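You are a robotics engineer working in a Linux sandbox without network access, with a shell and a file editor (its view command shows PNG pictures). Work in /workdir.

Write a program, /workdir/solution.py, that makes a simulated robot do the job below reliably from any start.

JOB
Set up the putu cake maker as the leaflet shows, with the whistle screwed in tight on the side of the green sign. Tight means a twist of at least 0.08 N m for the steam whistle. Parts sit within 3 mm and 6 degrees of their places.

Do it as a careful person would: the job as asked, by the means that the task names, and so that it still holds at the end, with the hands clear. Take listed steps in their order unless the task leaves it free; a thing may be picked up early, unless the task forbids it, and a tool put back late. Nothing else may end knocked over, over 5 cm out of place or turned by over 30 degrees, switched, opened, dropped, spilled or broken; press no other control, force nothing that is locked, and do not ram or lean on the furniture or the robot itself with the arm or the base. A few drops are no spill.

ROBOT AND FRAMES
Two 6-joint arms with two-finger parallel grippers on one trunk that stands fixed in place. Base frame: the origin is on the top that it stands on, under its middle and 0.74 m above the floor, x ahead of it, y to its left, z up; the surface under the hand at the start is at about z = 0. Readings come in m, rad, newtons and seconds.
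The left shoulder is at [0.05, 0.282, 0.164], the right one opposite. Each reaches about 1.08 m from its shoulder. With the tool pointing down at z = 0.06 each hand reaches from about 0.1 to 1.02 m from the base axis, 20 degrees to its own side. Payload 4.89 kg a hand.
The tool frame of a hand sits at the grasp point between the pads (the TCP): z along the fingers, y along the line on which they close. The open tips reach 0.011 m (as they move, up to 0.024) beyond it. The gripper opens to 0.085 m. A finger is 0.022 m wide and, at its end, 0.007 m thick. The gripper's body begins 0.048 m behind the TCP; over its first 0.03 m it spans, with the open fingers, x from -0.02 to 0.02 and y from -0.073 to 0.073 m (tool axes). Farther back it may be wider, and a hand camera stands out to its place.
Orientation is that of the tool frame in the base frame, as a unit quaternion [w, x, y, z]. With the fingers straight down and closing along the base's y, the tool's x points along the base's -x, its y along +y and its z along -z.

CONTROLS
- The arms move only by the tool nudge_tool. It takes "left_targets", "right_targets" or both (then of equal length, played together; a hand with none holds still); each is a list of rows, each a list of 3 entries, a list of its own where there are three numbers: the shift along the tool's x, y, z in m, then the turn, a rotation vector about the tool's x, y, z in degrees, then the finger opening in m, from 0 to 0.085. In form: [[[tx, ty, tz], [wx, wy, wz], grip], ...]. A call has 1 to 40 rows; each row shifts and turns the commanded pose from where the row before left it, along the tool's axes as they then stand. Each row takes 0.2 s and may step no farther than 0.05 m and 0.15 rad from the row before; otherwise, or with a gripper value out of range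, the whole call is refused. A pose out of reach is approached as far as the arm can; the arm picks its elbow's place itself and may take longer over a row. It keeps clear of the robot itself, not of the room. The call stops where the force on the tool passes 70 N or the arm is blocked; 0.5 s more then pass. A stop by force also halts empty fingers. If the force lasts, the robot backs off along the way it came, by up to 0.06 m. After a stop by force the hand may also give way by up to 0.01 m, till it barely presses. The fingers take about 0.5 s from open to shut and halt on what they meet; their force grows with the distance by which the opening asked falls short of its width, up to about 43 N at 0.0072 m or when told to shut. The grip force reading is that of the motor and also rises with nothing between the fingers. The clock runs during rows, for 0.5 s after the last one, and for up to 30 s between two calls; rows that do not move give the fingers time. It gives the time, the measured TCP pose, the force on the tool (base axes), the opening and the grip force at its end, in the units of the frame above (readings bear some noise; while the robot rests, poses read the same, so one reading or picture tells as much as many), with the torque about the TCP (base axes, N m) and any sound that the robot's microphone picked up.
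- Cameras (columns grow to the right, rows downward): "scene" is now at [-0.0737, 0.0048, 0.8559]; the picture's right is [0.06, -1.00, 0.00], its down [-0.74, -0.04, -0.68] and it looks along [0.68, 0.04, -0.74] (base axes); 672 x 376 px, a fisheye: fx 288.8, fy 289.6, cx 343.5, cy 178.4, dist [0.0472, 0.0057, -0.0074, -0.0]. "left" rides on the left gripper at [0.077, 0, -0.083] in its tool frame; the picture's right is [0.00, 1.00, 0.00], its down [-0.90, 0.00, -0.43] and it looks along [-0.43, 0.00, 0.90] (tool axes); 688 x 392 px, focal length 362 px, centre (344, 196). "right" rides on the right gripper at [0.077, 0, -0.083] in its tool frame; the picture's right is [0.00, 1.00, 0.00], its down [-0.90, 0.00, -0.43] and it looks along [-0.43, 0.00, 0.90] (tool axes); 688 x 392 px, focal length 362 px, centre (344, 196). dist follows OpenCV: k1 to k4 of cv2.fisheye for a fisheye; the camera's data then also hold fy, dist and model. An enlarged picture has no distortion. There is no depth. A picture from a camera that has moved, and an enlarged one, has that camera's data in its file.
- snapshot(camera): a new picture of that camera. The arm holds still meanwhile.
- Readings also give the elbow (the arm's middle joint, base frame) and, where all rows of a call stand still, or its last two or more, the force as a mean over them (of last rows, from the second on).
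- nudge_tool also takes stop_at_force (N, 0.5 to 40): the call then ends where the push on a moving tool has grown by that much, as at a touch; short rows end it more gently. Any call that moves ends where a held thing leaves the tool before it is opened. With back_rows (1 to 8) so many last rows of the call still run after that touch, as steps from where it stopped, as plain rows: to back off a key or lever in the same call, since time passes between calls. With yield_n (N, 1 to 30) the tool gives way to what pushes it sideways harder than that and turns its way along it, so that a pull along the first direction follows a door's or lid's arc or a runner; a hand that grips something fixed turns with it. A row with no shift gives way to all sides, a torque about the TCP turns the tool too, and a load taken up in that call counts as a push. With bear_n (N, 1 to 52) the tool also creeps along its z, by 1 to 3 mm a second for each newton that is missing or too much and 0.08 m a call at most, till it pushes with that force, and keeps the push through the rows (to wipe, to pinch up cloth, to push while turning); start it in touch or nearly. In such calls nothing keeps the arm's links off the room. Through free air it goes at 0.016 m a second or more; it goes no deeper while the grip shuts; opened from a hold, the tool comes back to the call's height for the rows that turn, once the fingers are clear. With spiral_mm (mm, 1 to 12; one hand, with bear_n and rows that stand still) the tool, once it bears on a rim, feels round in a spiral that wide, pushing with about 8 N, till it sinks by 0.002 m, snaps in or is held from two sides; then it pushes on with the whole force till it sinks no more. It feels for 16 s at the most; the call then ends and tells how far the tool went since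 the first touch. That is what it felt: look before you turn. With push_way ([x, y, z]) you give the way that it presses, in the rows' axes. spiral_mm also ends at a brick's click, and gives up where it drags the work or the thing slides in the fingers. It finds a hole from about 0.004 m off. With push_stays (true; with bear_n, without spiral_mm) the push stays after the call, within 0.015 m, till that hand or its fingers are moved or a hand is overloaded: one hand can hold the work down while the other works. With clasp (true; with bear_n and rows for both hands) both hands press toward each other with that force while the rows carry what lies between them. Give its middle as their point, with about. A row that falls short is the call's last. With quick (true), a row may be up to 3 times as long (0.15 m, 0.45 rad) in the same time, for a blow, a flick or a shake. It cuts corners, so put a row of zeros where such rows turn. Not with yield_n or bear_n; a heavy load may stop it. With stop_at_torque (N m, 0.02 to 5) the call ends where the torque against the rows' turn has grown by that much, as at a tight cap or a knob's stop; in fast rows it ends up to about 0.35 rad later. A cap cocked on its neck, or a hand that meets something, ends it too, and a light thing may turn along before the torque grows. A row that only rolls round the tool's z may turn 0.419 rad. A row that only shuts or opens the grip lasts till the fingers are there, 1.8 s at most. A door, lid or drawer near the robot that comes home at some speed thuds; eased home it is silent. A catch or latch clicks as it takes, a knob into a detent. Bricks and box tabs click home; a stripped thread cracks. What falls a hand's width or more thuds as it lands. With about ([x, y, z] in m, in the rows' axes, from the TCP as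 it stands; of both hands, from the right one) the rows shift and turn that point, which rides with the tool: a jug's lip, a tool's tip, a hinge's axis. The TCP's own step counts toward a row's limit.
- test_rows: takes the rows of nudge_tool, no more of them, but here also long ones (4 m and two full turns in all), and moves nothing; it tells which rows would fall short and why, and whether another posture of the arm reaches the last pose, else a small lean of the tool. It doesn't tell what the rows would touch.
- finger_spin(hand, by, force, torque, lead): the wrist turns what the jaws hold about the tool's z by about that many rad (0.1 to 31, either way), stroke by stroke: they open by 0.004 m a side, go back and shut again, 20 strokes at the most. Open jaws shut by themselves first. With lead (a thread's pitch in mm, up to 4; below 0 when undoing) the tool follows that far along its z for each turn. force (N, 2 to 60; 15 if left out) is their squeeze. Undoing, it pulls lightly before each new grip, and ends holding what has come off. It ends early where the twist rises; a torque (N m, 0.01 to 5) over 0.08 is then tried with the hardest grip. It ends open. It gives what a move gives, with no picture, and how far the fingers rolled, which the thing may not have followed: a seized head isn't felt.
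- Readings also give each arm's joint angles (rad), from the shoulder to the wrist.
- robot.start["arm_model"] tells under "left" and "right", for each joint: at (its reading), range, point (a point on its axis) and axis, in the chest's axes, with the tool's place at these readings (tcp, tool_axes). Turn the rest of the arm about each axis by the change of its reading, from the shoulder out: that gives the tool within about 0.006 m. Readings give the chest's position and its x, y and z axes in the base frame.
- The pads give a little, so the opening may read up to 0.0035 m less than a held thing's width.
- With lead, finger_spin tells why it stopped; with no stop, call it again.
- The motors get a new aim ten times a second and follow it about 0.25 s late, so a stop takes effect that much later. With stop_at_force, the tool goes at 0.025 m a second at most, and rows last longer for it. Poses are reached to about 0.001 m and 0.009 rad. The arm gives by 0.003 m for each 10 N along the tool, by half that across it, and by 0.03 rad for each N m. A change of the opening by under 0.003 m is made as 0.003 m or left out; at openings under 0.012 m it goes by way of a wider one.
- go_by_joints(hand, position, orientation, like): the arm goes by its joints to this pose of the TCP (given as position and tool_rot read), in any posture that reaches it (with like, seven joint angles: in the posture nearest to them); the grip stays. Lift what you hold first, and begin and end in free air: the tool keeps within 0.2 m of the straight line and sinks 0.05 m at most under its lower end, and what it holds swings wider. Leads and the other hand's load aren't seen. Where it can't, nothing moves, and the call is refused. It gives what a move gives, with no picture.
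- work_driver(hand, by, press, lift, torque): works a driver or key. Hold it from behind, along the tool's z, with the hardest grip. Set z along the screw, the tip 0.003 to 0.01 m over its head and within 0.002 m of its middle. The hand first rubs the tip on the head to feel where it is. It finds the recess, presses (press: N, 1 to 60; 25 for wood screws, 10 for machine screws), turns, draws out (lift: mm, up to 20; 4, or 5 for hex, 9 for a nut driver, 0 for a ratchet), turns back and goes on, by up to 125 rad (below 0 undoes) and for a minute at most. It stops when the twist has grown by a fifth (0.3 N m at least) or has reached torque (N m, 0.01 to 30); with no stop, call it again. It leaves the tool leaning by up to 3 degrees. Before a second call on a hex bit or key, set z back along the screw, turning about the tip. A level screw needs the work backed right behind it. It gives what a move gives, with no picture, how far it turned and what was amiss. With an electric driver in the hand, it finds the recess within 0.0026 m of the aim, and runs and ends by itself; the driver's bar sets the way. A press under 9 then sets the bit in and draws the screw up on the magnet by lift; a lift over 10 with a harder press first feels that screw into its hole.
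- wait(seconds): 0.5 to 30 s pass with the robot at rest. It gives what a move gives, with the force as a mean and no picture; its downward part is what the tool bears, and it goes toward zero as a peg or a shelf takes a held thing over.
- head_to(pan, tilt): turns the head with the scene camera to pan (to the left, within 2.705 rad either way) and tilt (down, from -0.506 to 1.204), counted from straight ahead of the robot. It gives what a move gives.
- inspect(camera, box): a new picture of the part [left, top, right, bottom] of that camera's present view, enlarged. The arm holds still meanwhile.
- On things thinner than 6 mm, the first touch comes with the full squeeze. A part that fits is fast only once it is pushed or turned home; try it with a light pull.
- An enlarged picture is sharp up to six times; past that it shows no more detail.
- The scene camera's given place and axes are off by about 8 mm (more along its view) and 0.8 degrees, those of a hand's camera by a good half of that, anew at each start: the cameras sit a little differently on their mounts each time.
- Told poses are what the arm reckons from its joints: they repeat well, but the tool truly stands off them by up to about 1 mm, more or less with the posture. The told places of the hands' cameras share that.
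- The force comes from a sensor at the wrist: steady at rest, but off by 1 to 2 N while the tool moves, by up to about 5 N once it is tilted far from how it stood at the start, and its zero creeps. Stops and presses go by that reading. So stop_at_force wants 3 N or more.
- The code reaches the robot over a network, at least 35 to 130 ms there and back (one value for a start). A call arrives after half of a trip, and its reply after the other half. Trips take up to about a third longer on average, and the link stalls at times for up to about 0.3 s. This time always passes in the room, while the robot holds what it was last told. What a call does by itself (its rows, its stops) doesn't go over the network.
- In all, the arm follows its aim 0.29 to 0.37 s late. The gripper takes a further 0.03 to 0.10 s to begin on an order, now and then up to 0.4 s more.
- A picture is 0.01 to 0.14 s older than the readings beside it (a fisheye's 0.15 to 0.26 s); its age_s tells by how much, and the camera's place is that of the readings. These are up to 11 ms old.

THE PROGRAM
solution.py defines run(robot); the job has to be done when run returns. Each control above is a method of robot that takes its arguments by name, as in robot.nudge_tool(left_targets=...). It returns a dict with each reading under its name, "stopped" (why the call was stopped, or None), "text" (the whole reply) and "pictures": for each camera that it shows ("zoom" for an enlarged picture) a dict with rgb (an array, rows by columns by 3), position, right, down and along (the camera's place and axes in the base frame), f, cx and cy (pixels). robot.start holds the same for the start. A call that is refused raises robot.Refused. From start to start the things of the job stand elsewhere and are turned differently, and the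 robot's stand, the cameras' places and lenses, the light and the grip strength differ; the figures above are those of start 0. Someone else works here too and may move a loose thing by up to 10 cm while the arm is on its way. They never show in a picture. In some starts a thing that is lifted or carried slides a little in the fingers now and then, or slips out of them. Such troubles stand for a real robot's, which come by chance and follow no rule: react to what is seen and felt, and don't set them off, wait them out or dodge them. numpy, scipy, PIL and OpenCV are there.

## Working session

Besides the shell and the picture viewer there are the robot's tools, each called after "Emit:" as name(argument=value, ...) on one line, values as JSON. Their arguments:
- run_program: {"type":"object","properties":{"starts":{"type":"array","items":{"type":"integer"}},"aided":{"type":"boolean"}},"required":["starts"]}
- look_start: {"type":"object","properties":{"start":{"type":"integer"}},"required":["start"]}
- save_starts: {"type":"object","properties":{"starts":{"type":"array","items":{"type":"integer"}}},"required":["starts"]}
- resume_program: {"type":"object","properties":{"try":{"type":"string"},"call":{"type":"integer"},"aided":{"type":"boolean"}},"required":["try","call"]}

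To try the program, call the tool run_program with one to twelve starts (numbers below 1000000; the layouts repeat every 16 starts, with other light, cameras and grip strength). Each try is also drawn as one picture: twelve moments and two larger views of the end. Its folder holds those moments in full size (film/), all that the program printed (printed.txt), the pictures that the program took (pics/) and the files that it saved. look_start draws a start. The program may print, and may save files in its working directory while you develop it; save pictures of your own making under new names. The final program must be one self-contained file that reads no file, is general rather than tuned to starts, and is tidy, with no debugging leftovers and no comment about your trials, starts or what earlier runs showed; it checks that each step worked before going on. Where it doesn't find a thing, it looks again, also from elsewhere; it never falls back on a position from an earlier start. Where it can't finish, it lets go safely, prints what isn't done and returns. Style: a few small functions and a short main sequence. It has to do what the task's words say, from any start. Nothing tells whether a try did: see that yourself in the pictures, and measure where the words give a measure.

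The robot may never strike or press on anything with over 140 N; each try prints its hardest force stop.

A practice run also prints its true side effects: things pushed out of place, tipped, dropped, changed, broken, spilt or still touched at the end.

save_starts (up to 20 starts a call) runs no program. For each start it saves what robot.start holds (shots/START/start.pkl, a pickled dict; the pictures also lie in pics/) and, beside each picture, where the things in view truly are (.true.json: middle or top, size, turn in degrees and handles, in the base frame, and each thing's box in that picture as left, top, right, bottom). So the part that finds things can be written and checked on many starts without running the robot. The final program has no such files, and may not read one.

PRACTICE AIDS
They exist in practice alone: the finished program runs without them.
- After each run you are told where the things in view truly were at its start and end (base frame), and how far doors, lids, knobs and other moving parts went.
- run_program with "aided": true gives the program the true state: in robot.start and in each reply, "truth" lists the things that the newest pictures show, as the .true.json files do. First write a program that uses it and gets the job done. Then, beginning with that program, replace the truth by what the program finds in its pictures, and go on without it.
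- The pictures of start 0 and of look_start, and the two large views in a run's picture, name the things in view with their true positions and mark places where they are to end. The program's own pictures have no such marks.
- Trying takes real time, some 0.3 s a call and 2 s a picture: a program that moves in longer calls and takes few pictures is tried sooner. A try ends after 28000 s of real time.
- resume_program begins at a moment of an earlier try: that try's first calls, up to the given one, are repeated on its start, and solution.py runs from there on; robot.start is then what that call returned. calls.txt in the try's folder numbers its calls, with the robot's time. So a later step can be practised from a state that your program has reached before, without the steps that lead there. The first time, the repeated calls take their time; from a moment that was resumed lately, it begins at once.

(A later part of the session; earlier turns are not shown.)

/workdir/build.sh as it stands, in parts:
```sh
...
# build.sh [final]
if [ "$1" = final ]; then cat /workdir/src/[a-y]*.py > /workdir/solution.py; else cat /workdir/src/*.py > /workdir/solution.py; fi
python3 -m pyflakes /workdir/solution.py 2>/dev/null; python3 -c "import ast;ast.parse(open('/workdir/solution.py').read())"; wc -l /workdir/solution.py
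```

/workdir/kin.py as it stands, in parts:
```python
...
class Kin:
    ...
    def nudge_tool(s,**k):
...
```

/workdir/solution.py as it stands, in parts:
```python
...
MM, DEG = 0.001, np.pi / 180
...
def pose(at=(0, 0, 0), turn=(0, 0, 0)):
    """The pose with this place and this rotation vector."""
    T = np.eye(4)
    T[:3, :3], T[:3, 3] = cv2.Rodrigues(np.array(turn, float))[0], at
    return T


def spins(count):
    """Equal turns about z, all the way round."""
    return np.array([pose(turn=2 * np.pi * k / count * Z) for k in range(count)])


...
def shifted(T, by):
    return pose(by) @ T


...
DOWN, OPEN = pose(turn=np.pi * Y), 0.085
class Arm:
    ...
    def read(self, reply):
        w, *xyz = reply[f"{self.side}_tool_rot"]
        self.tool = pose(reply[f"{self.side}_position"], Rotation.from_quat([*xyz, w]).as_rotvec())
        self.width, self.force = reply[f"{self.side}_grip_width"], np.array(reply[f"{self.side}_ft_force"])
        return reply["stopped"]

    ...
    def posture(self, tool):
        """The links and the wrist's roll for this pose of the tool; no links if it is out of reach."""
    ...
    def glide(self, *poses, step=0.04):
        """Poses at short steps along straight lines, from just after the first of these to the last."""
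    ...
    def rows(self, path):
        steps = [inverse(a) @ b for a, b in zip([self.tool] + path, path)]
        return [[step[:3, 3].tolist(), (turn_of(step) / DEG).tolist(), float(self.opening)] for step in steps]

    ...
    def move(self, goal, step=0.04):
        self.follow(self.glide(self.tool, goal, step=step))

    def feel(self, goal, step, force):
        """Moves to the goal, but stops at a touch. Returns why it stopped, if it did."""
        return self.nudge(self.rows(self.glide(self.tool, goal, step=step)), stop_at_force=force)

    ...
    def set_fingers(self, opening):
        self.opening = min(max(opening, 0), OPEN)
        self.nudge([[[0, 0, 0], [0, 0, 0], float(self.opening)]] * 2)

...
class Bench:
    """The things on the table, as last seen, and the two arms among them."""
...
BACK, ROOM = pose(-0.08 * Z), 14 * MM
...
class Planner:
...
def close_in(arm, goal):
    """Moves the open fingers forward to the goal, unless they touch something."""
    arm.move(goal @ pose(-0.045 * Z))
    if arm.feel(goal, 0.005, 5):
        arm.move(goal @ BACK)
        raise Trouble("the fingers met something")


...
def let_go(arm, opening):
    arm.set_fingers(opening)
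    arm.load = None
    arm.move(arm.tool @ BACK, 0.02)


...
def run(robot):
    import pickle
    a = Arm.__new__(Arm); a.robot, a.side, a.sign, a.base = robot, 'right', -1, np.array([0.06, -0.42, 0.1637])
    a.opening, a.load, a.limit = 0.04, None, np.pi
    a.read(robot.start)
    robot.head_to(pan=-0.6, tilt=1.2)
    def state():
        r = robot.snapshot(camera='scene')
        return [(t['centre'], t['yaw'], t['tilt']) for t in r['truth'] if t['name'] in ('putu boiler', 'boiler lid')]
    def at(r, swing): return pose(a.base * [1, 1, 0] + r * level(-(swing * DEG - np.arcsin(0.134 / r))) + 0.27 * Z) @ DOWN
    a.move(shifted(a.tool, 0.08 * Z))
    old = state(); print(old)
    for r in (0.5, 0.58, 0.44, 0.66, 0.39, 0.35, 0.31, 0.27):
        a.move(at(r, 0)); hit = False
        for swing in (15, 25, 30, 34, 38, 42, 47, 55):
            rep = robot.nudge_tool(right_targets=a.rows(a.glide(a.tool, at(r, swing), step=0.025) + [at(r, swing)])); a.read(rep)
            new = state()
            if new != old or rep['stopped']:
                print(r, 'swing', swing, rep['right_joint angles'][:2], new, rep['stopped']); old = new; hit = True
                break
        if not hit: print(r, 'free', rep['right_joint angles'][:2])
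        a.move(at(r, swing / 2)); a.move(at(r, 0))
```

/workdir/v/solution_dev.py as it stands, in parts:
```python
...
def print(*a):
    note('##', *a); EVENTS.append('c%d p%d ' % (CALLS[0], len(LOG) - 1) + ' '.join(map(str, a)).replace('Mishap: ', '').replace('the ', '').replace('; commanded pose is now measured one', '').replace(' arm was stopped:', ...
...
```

Emit:
resume_program(try="023_start10", call=71, aided=true)

```text
start 10: the program ran to its end; ended at 199 s after 71 calls; force stops 0; side effects: none; picture: runs/025_start10/film.png
truly, at the start (base frame, m): putu boiler middle [0.224, -0.198, 0.05], turned -84.0 degrees; boiler lid middle [0.419, -0.218, 0.03], turned 96.0 degrees; steam nozzle middle [0.233, 0.032, 0.032], turned 67.0 degrees; brass strainer middle [0.188, 0.141, 0.023], turned -139.0 degrees; steam nozzle middle [0.463, -0.035, 0.033], turned 143.0 degrees; brass strainer middle [0.321, 0.089, 0.023], turned -4.0 degrees; steam nozzle middle [0.386, 0.06, 0.032], turned -116.0 degrees; brass strainer middle [0.38, 0.129, 0.023], turned 63.0 degrees; putu bamboo mould middle [0.468, -0.529, 0.042], turned 1.0 degrees; steam nozzle middle [0.458, 0.155, 0.032], turned -173.0 degrees; brass strainer middle [0.301, 0.152, 0.023], turned -151.0 degrees; putu bamboo mould middle [0.456, -0.45, 0.042], turned 87.0 degrees; putu cake maker leaflet middle [0.635, 0.01, 0.133], turned -90.0 degrees; blue work board middle [0.343, -0.217, 0.014], turned -89.0 degrees
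truly, at the end (base frame, m): putu boiler middle [0.227, -0.201, 0.05], turned -82.0 degrees; boiler lid middle [0.228, -0.201, 0.095], turned -82.0 degrees; steam nozzle middle [0.233, 0.032, 0.032], turned 67.0 degrees; brass strainer middle [0.188, 0.141, 0.023], turned -139.0 degrees; putu bamboo mould middle [0.259, -0.515, 0.042], turned -133.0 degrees; steam nozzle middle [0.463, -0.036, 0.032], turned 144.0 degrees; brass strainer middle [0.321, 0.089, 0.023], turned -4.0 degrees; putu bamboo mould middle [0.408, -0.568, 0.042], turned -138.0 degrees; steam nozzle middle [0.386, 0.06, 0.032], turned -116.0 degrees; brass strainer middle [0.38, 0.129, 0.023], turned 63.0 degrees; putu bamboo mould middle [0.468, -0.529, 0.042], turned 1.0 degrees; steam nozzle middle [0.458, 0.155, 0.032], turned -173.0 degrees; brass strainer middle [0.301, 0.152, 0.023], turned -151.0 degrees; putu bamboo mould middle [0.456, -0.45, 0.042], turned 87.0 degrees; steam whistle middle [0.308, -0.528, 0.049], turned -89.0 degrees; blue work board middle [0.343, -0.217, 0.014], turned -89.0 degrees
[([0.224, -0.198, 0.05], -84.0, 0), ([0.225, -0.199, 0.095], -84.0, 0)]
0.5 swing 34 [-0.593, -0.007] [([0.225, -0.199, 0.05], -84.0, 0), ([0.225, -0.199, 0.095], -84.0, 0)] None
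0.58 swing 15 [-0.264, 0.182] [([0.225, -0.199, 0.05], -84.0, 0), ([0.226, -0.199, 0.095], -84.0, 0)] None
0.44 swing 34 [-0.593, -0.159] [([0.225, -0.199, 0.05], -84.0, 0), ([0.225, -0.199, 0.095], -84.0, 0)] None
0.66 swing 15 [-0.267, 0.374] [([0.225, -0.199, 0.05], -84.0, 0), ([0.226, -0.199, 0.095], -84.0, 0)] None
0.39 swing 38 [-0.665, -0.288] [([0.226, -0.201, 0.049], -83.0, 0), ([0.227, -0.202, 0.094], -83.0, 0)] None
0.35 swing 15 [-0.265, -0.405] [([0.226, -0.201, 0.05], -83.0, 0), ([0.227, -0.2, 0.095], -83.0, 0)] None
0.31 swing 38 [-0.663, -0.52] [([0.227, -0.201, 0.049], -82.0, 0), ([0.228, -0.202, 0.094], -82.0, 0)] None
0.27 swing 15 [-0.265, -0.649] [([0.227, -0.201, 0.05], -82.0, 0), ([0.228, -0.201, 0.095], -82.0, 0)] None
```

```bash
cd /workdir && python3 - <<'EOF'
s=open('solution.py').read()
i=s.index("    for r in (0.5, 0.58")
s=s[:i]+'''    for r in (0.5,):
        a.move(at(r, 0))
        for swing in (20, 26, 29, 32, 35, 38, 41, 44, 48, 52, 56, 62, 68):
            rep = robot.nudge_tool(right_targets=a.rows(a.glide(a.tool, at(r, swing), step=0.015) + [at(r, swing)])); a.read(rep)
            print(r, swing, rep['right_joint angles'][:2], state()[1:], rep['stopped'])
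            if rep['stopped']: break
'''
open('solution.py','w').write(s)
EOF
```

```text
(no output)
```

Emit:
resume_program(try="023_start10", call=71, aided=true)

```text
start 10: the program ran to its end; ended at 138 s after 16 calls; force stops 0; side effects: putu lid is still touched; picture: runs/026_start10/film.png
truly, at the start (base frame, m): putu boiler middle [0.224, -0.198, 0.05], turned -84.0 degrees; boiler lid middle [0.419, -0.218, 0.03], turned 96.0 degrees; steam nozzle middle [0.233, 0.032, 0.032], turned 67.0 degrees; brass strainer middle [0.188, 0.141, 0.023], turned -139.0 degrees; steam nozzle middle [0.463, -0.035, 0.033], turned 143.0 degrees; brass strainer middle [0.321, 0.089, 0.023], turned -4.0 degrees; steam nozzle middle [0.386, 0.06, 0.032], turned -116.0 degrees; brass strainer middle [0.38, 0.129, 0.023], turned 63.0 degrees; putu bamboo mould middle [0.468, -0.529, 0.042], turned 1.0 degrees; steam nozzle middle [0.458, 0.155, 0.032], turned -173.0 degrees; brass strainer middle [0.301, 0.152, 0.023], turned -151.0 degrees; putu bamboo mould middle [0.456, -0.45, 0.042], turned 87.0 degrees; putu cake maker leaflet middle [0.635, 0.01, 0.133], turned -90.0 degrees; blue work board middle [0.343, -0.217, 0.014], turned -89.0 degrees
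truly, at the end (base frame, m): putu boiler middle [0.226, -0.2, 0.049], turned -83.0 degrees; boiler lid middle [0.227, -0.201, 0.094], turned -83.0 degrees; steam nozzle middle [0.233, 0.032, 0.031], turned 67.0 degrees; brass strainer middle [0.188, 0.141, 0.023], turned -139.0 degrees; steam nozzle middle [0.463, -0.036, 0.032], turned 144.0 degrees; brass strainer middle [0.321, 0.089, 0.023], turned -4.0 degrees; putu bamboo mould middle [0.408, -0.568, 0.042], turned -138.0 degrees; steam nozzle middle [0.386, 0.06, 0.031], turned -116.0 degrees; brass strainer middle [0.38, 0.129, 0.023], turned 63.0 degrees; putu bamboo mould middle [0.468, -0.529, 0.042], turned 1.0 degrees; steam nozzle middle [0.458, 0.155, 0.031], turned -173.0 degrees; brass strainer middle [0.301, 0.152, 0.023], turned -151.0 degrees; putu bamboo mould middle [0.456, -0.45, 0.042], turned 87.0 degrees
[([0.224, -0.198, 0.05], -84.0, 0), ([0.225, -0.199, 0.095], -84.0, 0)]
0.5 20 [-0.351, -0.005] [([0.225, -0.199, 0.095], -84.0, 0)] None
0.5 26 [-0.456, -0.007] [([0.225, -0.199, 0.095], -84.0, 0)] None
0.5 29 [-0.506, -0.007] [([0.225, -0.199, 0.095], -84.0, 0)] None
0.5 32 [-0.555, 0.0] [([0.225, -0.199, 0.095], -84.0, 0)] None
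0.5 35 [-0.613, -0.009] [([0.226, -0.2, 0.094], -84.0, 0)] None
0.5 38 [-0.653, -0.007] [([0.227, -0.201, 0.094], -83.0, 0)] stopped in row 3 (right hand): the arm was blocked (upper arm on something outside); the commanded pose is now the measured one
```

```bash
cd /workdir; cat src/[a-y]*.py > solution.py; cat >> solution.py <<'EOF'

def run(robot):
    b = Bench(robot)
    def state():
        r = robot.snapshot(camera='scene')
        return [t for t in r['truth'] if t['name'] == 'putu boiler'][0]
    t = state(); B = pose(np.array(t['centre']) + [0, 0, 0.0375], t['yaw'] * DEG * Z)
    a, o = b.arms
    o.move(shifted(o.tool, 0.15 * Z)); o.move(o.home)
    side = 1 if B[0, 1] > 0 else -1
    G = min((B @ pose((0, side * 0.054, 0.002)) @ s @ DOWN for s in spins(2)), key=lambda T: abs(a.posture(T)[1]))
    a.opening = 0.03
    a.move(G @ pose(-0.15 * Z)); a.move(G @ BACK); close_in(a, G); a.set_fingers(0); print(a.width, a.force)
    for k in range(4):
        print(a.feel(shifted(a.tool, 0.02 * X), 0.004, 25), a.force, [state()[k] for k in ('centre', 'yaw', 'tilt')])
    let_go(a, 0.03); print([state()[k] for k in ('centre', 'yaw', 'tilt')])
EOF
```

```text
(no output)
```

Emit:
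run_program(starts=[12], aided=true)

```text
start 12: the program ran to its end; ended at 26 s after 29 calls; force stops 0; side effects: none; picture: runs/027_start12/film.png
truly, at the start (base frame, m): putu boiler middle [0.167, -0.044, 0.05], turned 82.0 degrees; boiler lid middle [0.43, -0.03, 0.03], turned -90.0 degrees; brass strainer middle [0.212, 0.222, 0.023], turned 135.0 degrees; putu bamboo mould middle [0.273, -0.254, 0.042], turned 9.0 degrees; steam nozzle middle [0.296, 0.175, 0.034], turned -90.0 degrees; brass strainer middle [0.402, 0.284, 0.023], turned -37.0 degrees; putu bamboo mould middle [0.372, -0.408, 0.042], turned 177.0 degrees; steam nozzle middle [0.488, 0.242, 0.032], turned 164.0 degrees; brass strainer middle [0.391, 0.211, 0.023], turned 108.0 degrees; putu bamboo mould middle [0.391, -0.271, 0.042], turned -81.0 degrees; steam nozzle middle [0.498, 0.335, 0.032], turned 14.0 degrees; brass strainer middle [0.339, 0.344, 0.023], turned -72.0 degrees; putu bamboo mould middle [0.477, -0.305, 0.042], turned -170.0 degrees; steam whistle middle [0.295, -0.34, 0.049], turned -90.0 degrees; blue work board middle [0.335, -0.03, 0.014], turned -90.0 degrees; putu cake maker leaflet middle [0.635, 0.21, 0.133], turned -90.0 degrees
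truly, at the end (base frame, m): putu boiler middle [0.247, -0.044, 0.05], turned 82.0 degrees; boiler lid middle [0.43, -0.03, 0.03], turned -90.0 degrees; steam nozzle middle [0.206, 0.324, 0.032], turned 77.0 degrees; brass strainer middle [0.212, 0.222, 0.023], turned 136.0 degrees; putu bamboo mould middle [0.273, -0.254, 0.042], turned 9.0 degrees; steam nozzle middle [0.296, 0.175, 0.034], turned -90.0 degrees; brass strainer middle [0.402, 0.284, 0.023], turned -37.0 degrees; putu bamboo mould middle [0.372, -0.408, 0.042], turned 177.0 degrees; steam nozzle middle [0.488, 0.242, 0.032], turned 164.0 degrees; brass strainer middle [0.391, 0.211, 0.023], turned 108.0 degrees; putu bamboo mould middle [0.391, -0.271, 0.042], turned -81.0 degrees; steam nozzle middle [0.498, 0.335, 0.032], turned 14.0 degrees; brass strainer middle [0.339, 0.344, 0.023], turned -72.0 degrees; putu bamboo mould middle [0.477, -0.305, 0.042], turned -170.0 degrees; steam whistle middle [0.295, -0.34, 0.049], turned -90.0 degrees; blue work board middle [0.335, -0.03, 0.014], turned -90.0 degrees
0.0026 [-1.2  0.6 -0.5]
None [-4.3  0.5  0.7] [[0.186, -0.044, 0.05], 82.0, 0]
None [-5.5  0.7  0.2] [[0.206, -0.044, 0.05], 82.0, 0]
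None [-5.3  0.2  0.3] [[0.226, -0.044, 0.05], 82.0, 0]
None [-5.4  0.4  0.6] [[0.247, -0.044, 0.05], 82.0, 0]
[[0.247, -0.044, 0.05], 82.0, 0]
```

```bash
cd /workdir && ls && wc -l src/* && cat build.sh && cat src/a_geometry* src/b_shapes*
```

```text
ba.pkl
ba0.pkl
ba1.pkl
body.py
body_survey.py
build.sh
cams.pkl
cams2.pkl
dat.py
dev.py
draw.py
ed.py
explib.py
fdat.py
k0.txt
k1.txt
kin.py
large.pkl
mont.py
old
pics
prof
runs
shots
sl.py
solution.py
src
start0
t1.py
t10.py
t11.py
t12.py
t13.py
t14.py
t15.py
t16.py
t17.py
t18.py
t19.py
t2.py
t20.py
t3.py
t4.py
t5.py
t6.py
t7.py
t8.py
t9.py
tm.pkl
v
  112 src/a_geometry.py
  274 src/b_shapes.py
  245 src/c_view.py
  163 src/d_arm.py
  126 src/e_bench.py
  137 src/f_survey.py
  116 src/g_plan.py
  121 src/h_steps.py
  142 src/i_job.py
   17 src/y_run.py
  101 src/z_debug.py
 1554 total
#!/bin/bash
# build.sh [final]
if [ "$1" = final ]; then cat /workdir/src/[a-y]*.py > /workdir/solution.py; else cat /workdir/src/*.py > /workdir/solution.py; fi
python3 -m pyflakes /workdir/solution.py 2>/dev/null; python3 -c "import ast;ast.parse(open('/workdir/solution.py').read())"; wc -l /workdir/solution.py
"""Sets up the putu cake maker: lid, whistle, four nozzles, four strainers, four moulds.

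Things are found by fitting the outlines of their known shapes to the hand cameras' pictures.
Lengths are in m, except in the drawings of the shapes, which are in mm. Poses are 4 x 4 matrices.
"""
from contextlib import suppress
from copy import copy
from dataclasses import dataclass
from functools import cached_property, lru_cache, partial
from heapq import heapify, heappop, heappush
from itertools import chain, islice, product

import cv2
import numpy as np
from scipy.spatial import ConvexHull
from scipy.spatial.transform import Rotation

MM, DEG = 0.001, np.pi / 180
X, Y, Z = np.eye(3)
norm, inverse = np.linalg.norm, np.linalg.inv


class Trouble(Exception):
    """A step didn't work."""


class Defeat(Exception):
    """The job can't be finished."""


# ---------------------------------------------------------------- geometry

def unit(v):
    return np.asarray(v, float) / max(norm(v), 1e-12)


def pose(at=(0, 0, 0), turn=(0, 0, 0)):
    """The pose with this place and this rotation vector."""
    T = np.eye(4)
    T[:3, :3], T[:3, 3] = cv2.Rodrigues(np.array(turn, float))[0], at
    return T


def spins(count):
    """Equal turns about z, all the way round."""
    return np.array([pose(turn=2 * np.pi * k / count * Z) for k in range(count)])


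def carried(T, points):
    return np.asarray(points) @ T[:3, :3].T + T[:3, 3]


def shifted(T, by):
    return pose(by) @ T


def turned(T, turn, about):
    """T after a turn (a rotation vector in the base frame) about a point."""
    return pose(about, turn) @ pose(-np.asarray(about)) @ T


def turn_of(T):
    return Rotation.from_matrix(T[..., :3, :3]).as_rotvec()


def apart(A, B):
    """The distance and the angle between poses."""
    return norm(A[..., :3, 3] - B[..., :3, 3], axis=-1), norm(turn_of(inverse(A) @ B), axis=-1)


def angle(a, b):
    return np.arccos(np.clip(unit(a) @ unit(b), -1, 1))


def lean(a, b):
    """The shortest turn that takes direction a to direction b."""
    axis = np.cross(a, b)
    return (unit(axis) if norm(axis) > 1e-9 else X) * angle(a, b)


def level(bearing):
    return np.array([np.cos(bearing), np.sin(bearing), 0])


def heading(v):
    return np.arctan2(v[..., 1], v[..., 0])


def grid(*axes):
    return np.stack(np.meshgrid(*axes, indexing="ij"), -1).reshape(-1, len(axes)).astype(float)


def nearest_on_rays(eye, points, places):
    """For each ray from a point to the eye and each place: how far along it and how far off the place lies."""
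    rays = (eye - points) / norm(eye - points, axis=1, keepdims=True)
    offsets = places - points[:, None]
    along = np.clip((offsets * rays[:, None]).sum(-1), 0, norm(eye - points, axis=1, keepdims=True))
    return along, norm(offsets - along[..., None] * rays[:, None], axis=-1)


def by_cost(costs, surcharge):
    """Yields the index and the whole cost of each option, cheapest first.

    Surcharges are worked out only as far as needed."""
    queue = [(cost, k, False) for k, cost in enumerate(costs) if cost < np.inf]
    heapify(queue)
    while queue:
        cost, k, final = heappop(queue)
        if final:
            yield k, cost
        elif (more := surcharge(k)) < np.inf:
            heappush(queue, (cost + more, k, True))


# ---------------------------------------------------------------- shapes

def line(a, b, spacing):
    """An edge, drawn in mm: points on a straight line, and the stretch of the line that each stands for."""
    a, b = np.asarray(a, float), np.asarray(b, float)
    count = max(1, round(norm(b - a) / spacing))
    return (a + np.outer((np.arange(count) + 0.5) / count, b - a)) * MM, np.tile(b - a, (count, 1)) * MM / count


def ring(radius, z, x=0, y=0):
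    """An edge, drawn in mm: points on a level circle, and the stretch of the circle that each stands for."""
    out = np.array([level(a) for a in np.linspace(0, 2 * np.pi, int(10 + 1.8 * radius), endpoint=False)])
    return (radius * out + [x, y, z]) * MM, np.cross(Z, out) * 2 * np.pi * radius * MM / len(out)


def rings(*pairs):
    return [ring(radius, z) for radius, z in pairs]


def loop(corners, spacing):
    return [line(a, b, spacing) for a, b in zip(corners, np.roll(corners, 1, 0))]


def rectangle(xs, ys, z, spacing):
    return loop(grid(xs, ys, [z])[[0, 1, 3, 2]], spacing)


class Block:
    """A convex solid, given by its corners (mm)."""

    def __init__(self, corners, spacing=12):
        corners = np.array(corners, float)
        self.planes = np.unique(ConvexHull(corners * MM).equations.round(7), axis=0)
        points = MM * grid(*[np.linspace(a, b, int((b - a) / spacing) + 2)
                             for a, b in zip(corners.min(0), corners.max(0))])
        self.skin = np.r_[corners * MM, points[np.abs(self.distance(points)) < 0.15 * spacing * MM]]

    def heights(self, points):
        return points @ self.planes[:, :3].T + self.planes[:, 3]

    def distance(self, points):
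        return self.heights(points).max(-1)

    def hides(self, eye, points):
        near, far = self.heights(eye) + 0.3 * MM, self.heights(points) + 0.3 * MM
        crossing = near / np.where(near == far, 1e-9, near - far)
        enters = np.where(near > 0, np.where(far < 0, crossing, 1), 0).max(1)
        return enters < np.where((near <= 0) & (far > 0), crossing, 1).min(1)

    def flanks(self, eye):
        return []


def box(xs, ys, zs, spacing=12):
    return Block(grid(xs, ys, zs), spacing)


class Turned:
    """A round solid, given by the (radius, height) corners of its section (mm)."""
    CELL, PAD = 0.25, 8

    def __init__(self, *section):
        section = np.array(section, float)
        self.walls = list(zip(section, np.roll(section, -1, 0)))
        self.skin = np.concatenate([ring(r, z)[0][::2] for r, z in section])
        self.middle = (section[:, 1].min() + section[:, 1].max()) / 2 * MM * Z
        self.radius = norm(self.skin - self.middle, axis=1).max()
        self.origin = np.array([0, section[:, 1].min() - self.PAD])
        cells = np.round((section - self.origin) / self.CELL).astype(np.int32)
        solid = np.zeros(cells.max(0)[::-1] + int(self.PAD / self.CELL), np.uint8)
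        cv2.fillPoly(solid, [cells], 1)
        outside, inside = (cv2.distanceTransform(m, cv2.DIST_L2, 0) for m in (1 - solid, solid))
        self.table = outside - np.maximum(inside - 1, 0)

    def distance(self, points):
        flat = np.stack([np.hypot(points[..., 0], points[..., 1]), points[..., 2]], -1)
        cell = (flat / MM - self.origin) / self.CELL
        near = np.clip(np.round(cell), 0, np.array(self.table.shape[::-1]) - 1).astype(int)
        beyond = np.maximum(norm(cell - near, axis=-1) - 1, 0)
        return (self.table[near[..., 1], near[..., 0]] + beyond) * self.CELL * MM

    def hides(self, eye, points):
        along, off = nearest_on_rays(eye, points, self.middle[None])
        hidden = off[:, 0] < self.radius
        starts, along = points[hidden], along[hidden]
        first = np.maximum(along - self.radius, 0.8 * MM)
        steps = first + (along + self.radius - first) * np.linspace(0, 1, 24) ** 1.5
        rays = (eye - starts) / norm(eye - starts, axis=1, keepdims=True)
        hidden[hidden] = self.distance(starts[:, None] + steps[..., None] * rays[:, None]).min(1) < -0.1 * MM
        return hidden

    def flanks(self, eye):
        """The straight lines along which the walls turn away from the eye."""
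        lines = []
        for (r0, z0), (r1, z1) in self.walls:
            if z1 - z0 > 4 and r0 > 0:
                cosine = (r0 + (r1 - r0) * (eye[2] / MM - z0) / (z1 - z0)) / max(norm(eye[:2]) / MM, 1e-6)
                for side in (-1, 1) if abs(cosine) < 1 else ():
                    out = level(heading(eye) + side * np.arccos(cosine))
                    lines.append(line(r0 * out + z0 * Z, r1 * out + z1 * Z, 2))
        return lines


class Rods:
    """Rods with round ends, each given by two points and a radius (m), as chains of balls."""

    def __init__(self, *rods):
        chains = [np.linspace([*a, r], [*b, r], int(1.5 * norm(np.subtract(a, b)) / r) + 2) for a, b, r in rods]
        self.centres, self.radii = np.concatenate(chains)[:, :3], np.concatenate(chains)[:, 3]

    @property
    def skin(self):
        return np.concatenate([self.centres + np.outer(self.radii, way) for way in (X, Y, Z, -X, -Y, -Z)])

    def distance(self, points):
        return (norm(points[..., None, :] - self.centres, axis=-1) - self.radii).min(-1)

    def hides(self, eye, points):
        return (nearest_on_rays(eye, points, self.centres)[1] < self.radii).any(1)


class Moved:
    """A solid, shifted (m)."""

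    def __init__(self, solid, by):
        self.solid, self.by, self.skin = solid, by, solid.skin + by

    def distance(self, points):
        return self.solid.distance(points - self.by)

    def hides(self, eye, points):
        return self.solid.hides(eye - self.by, points - self.by)

    def flanks(self, eye):
        return [(points + self.by, along) for points, along in self.solid.flanks(eye - self.by)]


# Tints are ranges of the logarithm of red over blue.
BLUE, GREY, BAMBOO, BRASS, MIXED = (-4, -0.25), (-0.25, 0.28), (0.2, 0.95), (0.55, 4), (-4, 4)


class Shape:
    """Solids, the edges on them that show in a picture, and their tint."""

    def __init__(self, name, solids, edges=(), tint=GREY):
        self.name, self.solids, self.edges, self.tint = name, solids, list(edges), tint
        self.skin = np.concatenate([solid.skin for solid in solids])
        self.middle = (self.skin.min(0) + self.skin.max(0)) / 2
        self.radius = norm(self.skin - self.middle, axis=1).max()
        self.core = self.middle + 0.85 * (np.random.default_rng(0).choice(self.skin, 40) - self.middle)


@dataclass(eq=False)
class Thing:
    """A shape at a pose. The score tells how well it fitted the pictures."""
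    shape: Shape
    pose: np.ndarray
    score: float = 0.0

    @property
    def middle(self):
        return carried(self.pose, self.shape.middle)

    @property
    def axis(self):
        return self.pose[:3, 2]

    @property
    def skin(self):
        return carried(self.pose, self.shape.skin)

    def local(self, points):
        return (points - self.pose[:3, 3]) @ self.pose[:3, :3]

    def distance(self, points):
        local = self.local(points)
        return np.min([solid.distance(local) for solid in self.shape.solids], 0)

    def hides(self, eye, points):
        hidden = nearest_on_rays(eye, points, self.middle[None])[1][:, 0] < self.shape.radius + MM
        if hidden.any():
            eye, points = self.local(eye), self.local(points[hidden])
            hidden[hidden] = np.any([solid.hides(eye, points) for solid in self.shape.solids], 0)
        return hidden

    def outline(self, eye):
        """Points on the edges that face the eye, and their stretches."""
        edges = self.shape.edges + [f for solid in self.shape.solids for f in solid.flanks(self.local(eye))]
        points, along = (np.concatenate(column) for column in zip(*edges))
        points, along = carried(self.pose, points), along @ self.pose[:3, :3].T
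        seen = ~self.hides(eye, points)
        return points[seen], along[seen]


def lathed(name, tint, section, edges):
    return Shape(name, [Turned(*section)], rings(*edges), tint)


# The lid's origin is the middle of its top face and the boiler's the middle of its rim.
# The whistle's hole and the green sign are on their side of -y. The other origins lie at the foot.
HOLES, WHISTLE_HOLE, KNOB = (-106, -44, 44, 106), -40, 4
LID = Shape("lid", [box((-137, 137), (-57, 57), (-3, 0)), box((-131, 131), (-51, 51), (-13, -3)),
                    Moved(Turned((0, 0), (11, 0), (11, 19), (8, 22), (0, 22)), KNOB * MM * Y)],
            rectangle((-137, 137), (-57, 57), 0, 7) + [ring(8, 0, x) for x in HOLES]
            + [ring(5, 0, 0, WHISTLE_HOLE), ring(11, 0, 0, KNOB), ring(11, 19, 0, KNOB)])
BOILER = Shape("boiler", [solid for s in (-1, 1) for solid in (
    box((-135, 135), (52.5 * s, 55 * s), (-75, 0)), box((132.5 * s, 135 * s), (-55, 55), (-75, 0)),
    box((135 * s, 153 * s), (-25, 25), (-26, -14)))] + [box((-135, 135), (-55, 55), (-75, -72), 30)],
    rectangle((-135, 135), (-55, 55), 0, 10) + rectangle((-132.5, 132.5), (-52.5, 52.5), 0, 10)
    + rectangle((-135, 135), (-55, 55), -72, 14) + [line((x, y, -70), (x, y, -4), 10)
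                                                    for x, y in grid((-135, 135), (-55, 55))])
NOZZLE = lathed("nozzle", GREY,
                [(0, 0), (5.5, 0), (7.5, 2), (7.5, 14), (14, 14), (14, 17), (22.5, 28.5), (22.5, 39),
                 (21.5, 39), (19.5, 37), (19.5, 28), (0, 28)],
                [(5.5, 0), (7.5, 2), (14, 14), (22.5, 28.5), (22.5, 39), (19.5, 37), (19.5, 28), (5, 28)])
STRAINER = lathed("strainer", BRASS, [(0, 0), (18.5, 0), (18.5, 2), (13.5, 2), (13.5, 20), (11.5, 22), (0, 22)],
                  [(12, 0), (18.5, 0), (18.5, 2), (13.5, 2), (13.5, 20), (11.5, 22)])
MOULD = lathed("mould", BAMBOO, [(14, 0), (18.4, 0), (19, 0.6), (19, 59.4), (18.4, 60), (14, 60)],
               [(14, 0), (19, 0.6), (19, 59.4), (14, 60)])
WHISTLE = lathed("whistle", BRASS,
                 [(0, 0), (4.5, 0), (4.5, 9), (8, 9), (8, 39), (8.5, 39), (9.5, 40), (9.5, 54), (8.5, 55),
                  (8, 55), (8, 57), (6, 59), (0, 59)],
                 [(4.5, 0), (8, 9), (9.5, 40), (9.5, 54), (8, 57), (4, 59)])
PLATE = box((-430, 430), (-170, 170), (0, 12), 40)
BOARD = Shape("board", [PLATE, box((-221, -189), (-131, 131), (0, 28)), box((294, 326), (-56, -24), (0, 28))],
              rectangle((-430, 430), (-170, 170), 12, 30) + rectangle((-221, -189), (-131, 131), 28, 12)
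              + rectangle((294, 326), (-56, -24), 28, 8) + [ring(8.5, 28, -205, y) for y in (-114, -38, 38, 114)], BLUE)
LEAFLET = Shape("leaflet", [Block([(x, y, z) for x in (-210, 210) for y, z in ((-97, 0), (68, 266), (97, 0))], 40)],
                loop(np.array([(-210, -97, 0), (210, -97, 0), (210, 68, 266), (-210, 68, 266)]), 14))
TABLE = Thing(Shape("table", [box((-100, 740), (-760, 620), (-100, 0), 400)]), pose())
MAST = Thing(Shape("mast", [Rods((0 * Z, 0.9 * Z, 0.04)), box((-50, 85), (-35, 35), (0, 110), 30)]), pose())
PARTS = WHISTLE, NOZZLE, STRAINER, MOULD
RESTS = {LID: (), WHISTLE: (87,), NOZZLE: (61,), STRAINER: (75,), MOULD: ()}
TILTS = {WHISTLE: (0, 87), NOZZLE: (0, 22, 42, 61, 180), STRAINER: (0, 35, 75, 180), MOULD: (0, 90)}


def assembled(seats):
    """The shape of the closed boiler with parts in these seats, in the lid's frame."""
    solids, edges = LID.solids + [Moved(solid, -3 * MM * Z) for solid in BOILER.solids], list(LID.edges)
    for seat in seats:
        solids += [Moved(solid, seat.place) for solid in seat.shape.solids]
        edges += [(points + seat.place, along) for points, along in seat.shape.edges]
    return Shape("maker", solids, edges, MIXED)


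def tip(opening):
    """How far the finger tips reach beyond the TCP."""
    return np.sqrt((57.5 * MM) ** 2 - (opening / 2 - 5.5 * MM) ** 2) - 33 * MM


def on_fingers(opening, *drawings):
    """Each drawing on both fingers. It is drawn with y outward from the pad's face and z from its tip."""
    return [np.add(points, [0, opening / 2 / MM, tip(opening) / MM]) * [1, s, 1] for points in drawings for s in (-1, 1)]


def pads(opening):
    corners = [(s * x, y, z) for s in (-1, 1) for y in (0, 6.7) for x, z in ((8, 0), (11, -3), (11, -37.4))]
    edges = [[(10.9, y, -36), (10.9, y, -6)] for y in (0, 1.55, 6.65)] + [
        [(-10.9, 0, -36), (-10.9, 0, -6)], [(10, 2, -2), (10, 6, -2)], [(10.9, 0.5, -37.4), (10.9, 6, -37.4)],
        [(-7, 0, -0.1), (7, 0, -0.1)], [(-9, 0, -37.4), (9, 0, -37.4)], [(-2, 1.55, -37.4), (9, 1.55, -37.4)]]
    return Shape("pads", [Block(c, 5) for c in on_fingers(opening, corners)],
                 [line(a, b, 1) for a, b in on_fingers(opening, *edges)])


@lru_cache(maxsize=None)
def hand(opening):
    """The gripper and its camera, in the tool frame."""
    back = [(x, y, z) for x in (-8, 8) for y, z in ((6, -7), (11, -7), (15, -13), (18, -40), (6, -40))]
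    links = [(x, y, z) for x in (-20, 20) for y, z in ((1, -39), (17, -37), (32, -47), (32, -60), (1, -60))]
    return Shape("hand", pads(opening).solids + [Block(c, 8) for c in on_fingers(opening, back, links)]
                 + [box((-20, 20), (-70, 70), (-100, -48)), box((-38, 38), (-38, 38), (-150, -78), 20),
                    box((38, 104), (-28, 28), (-130, -72), 15)])
```

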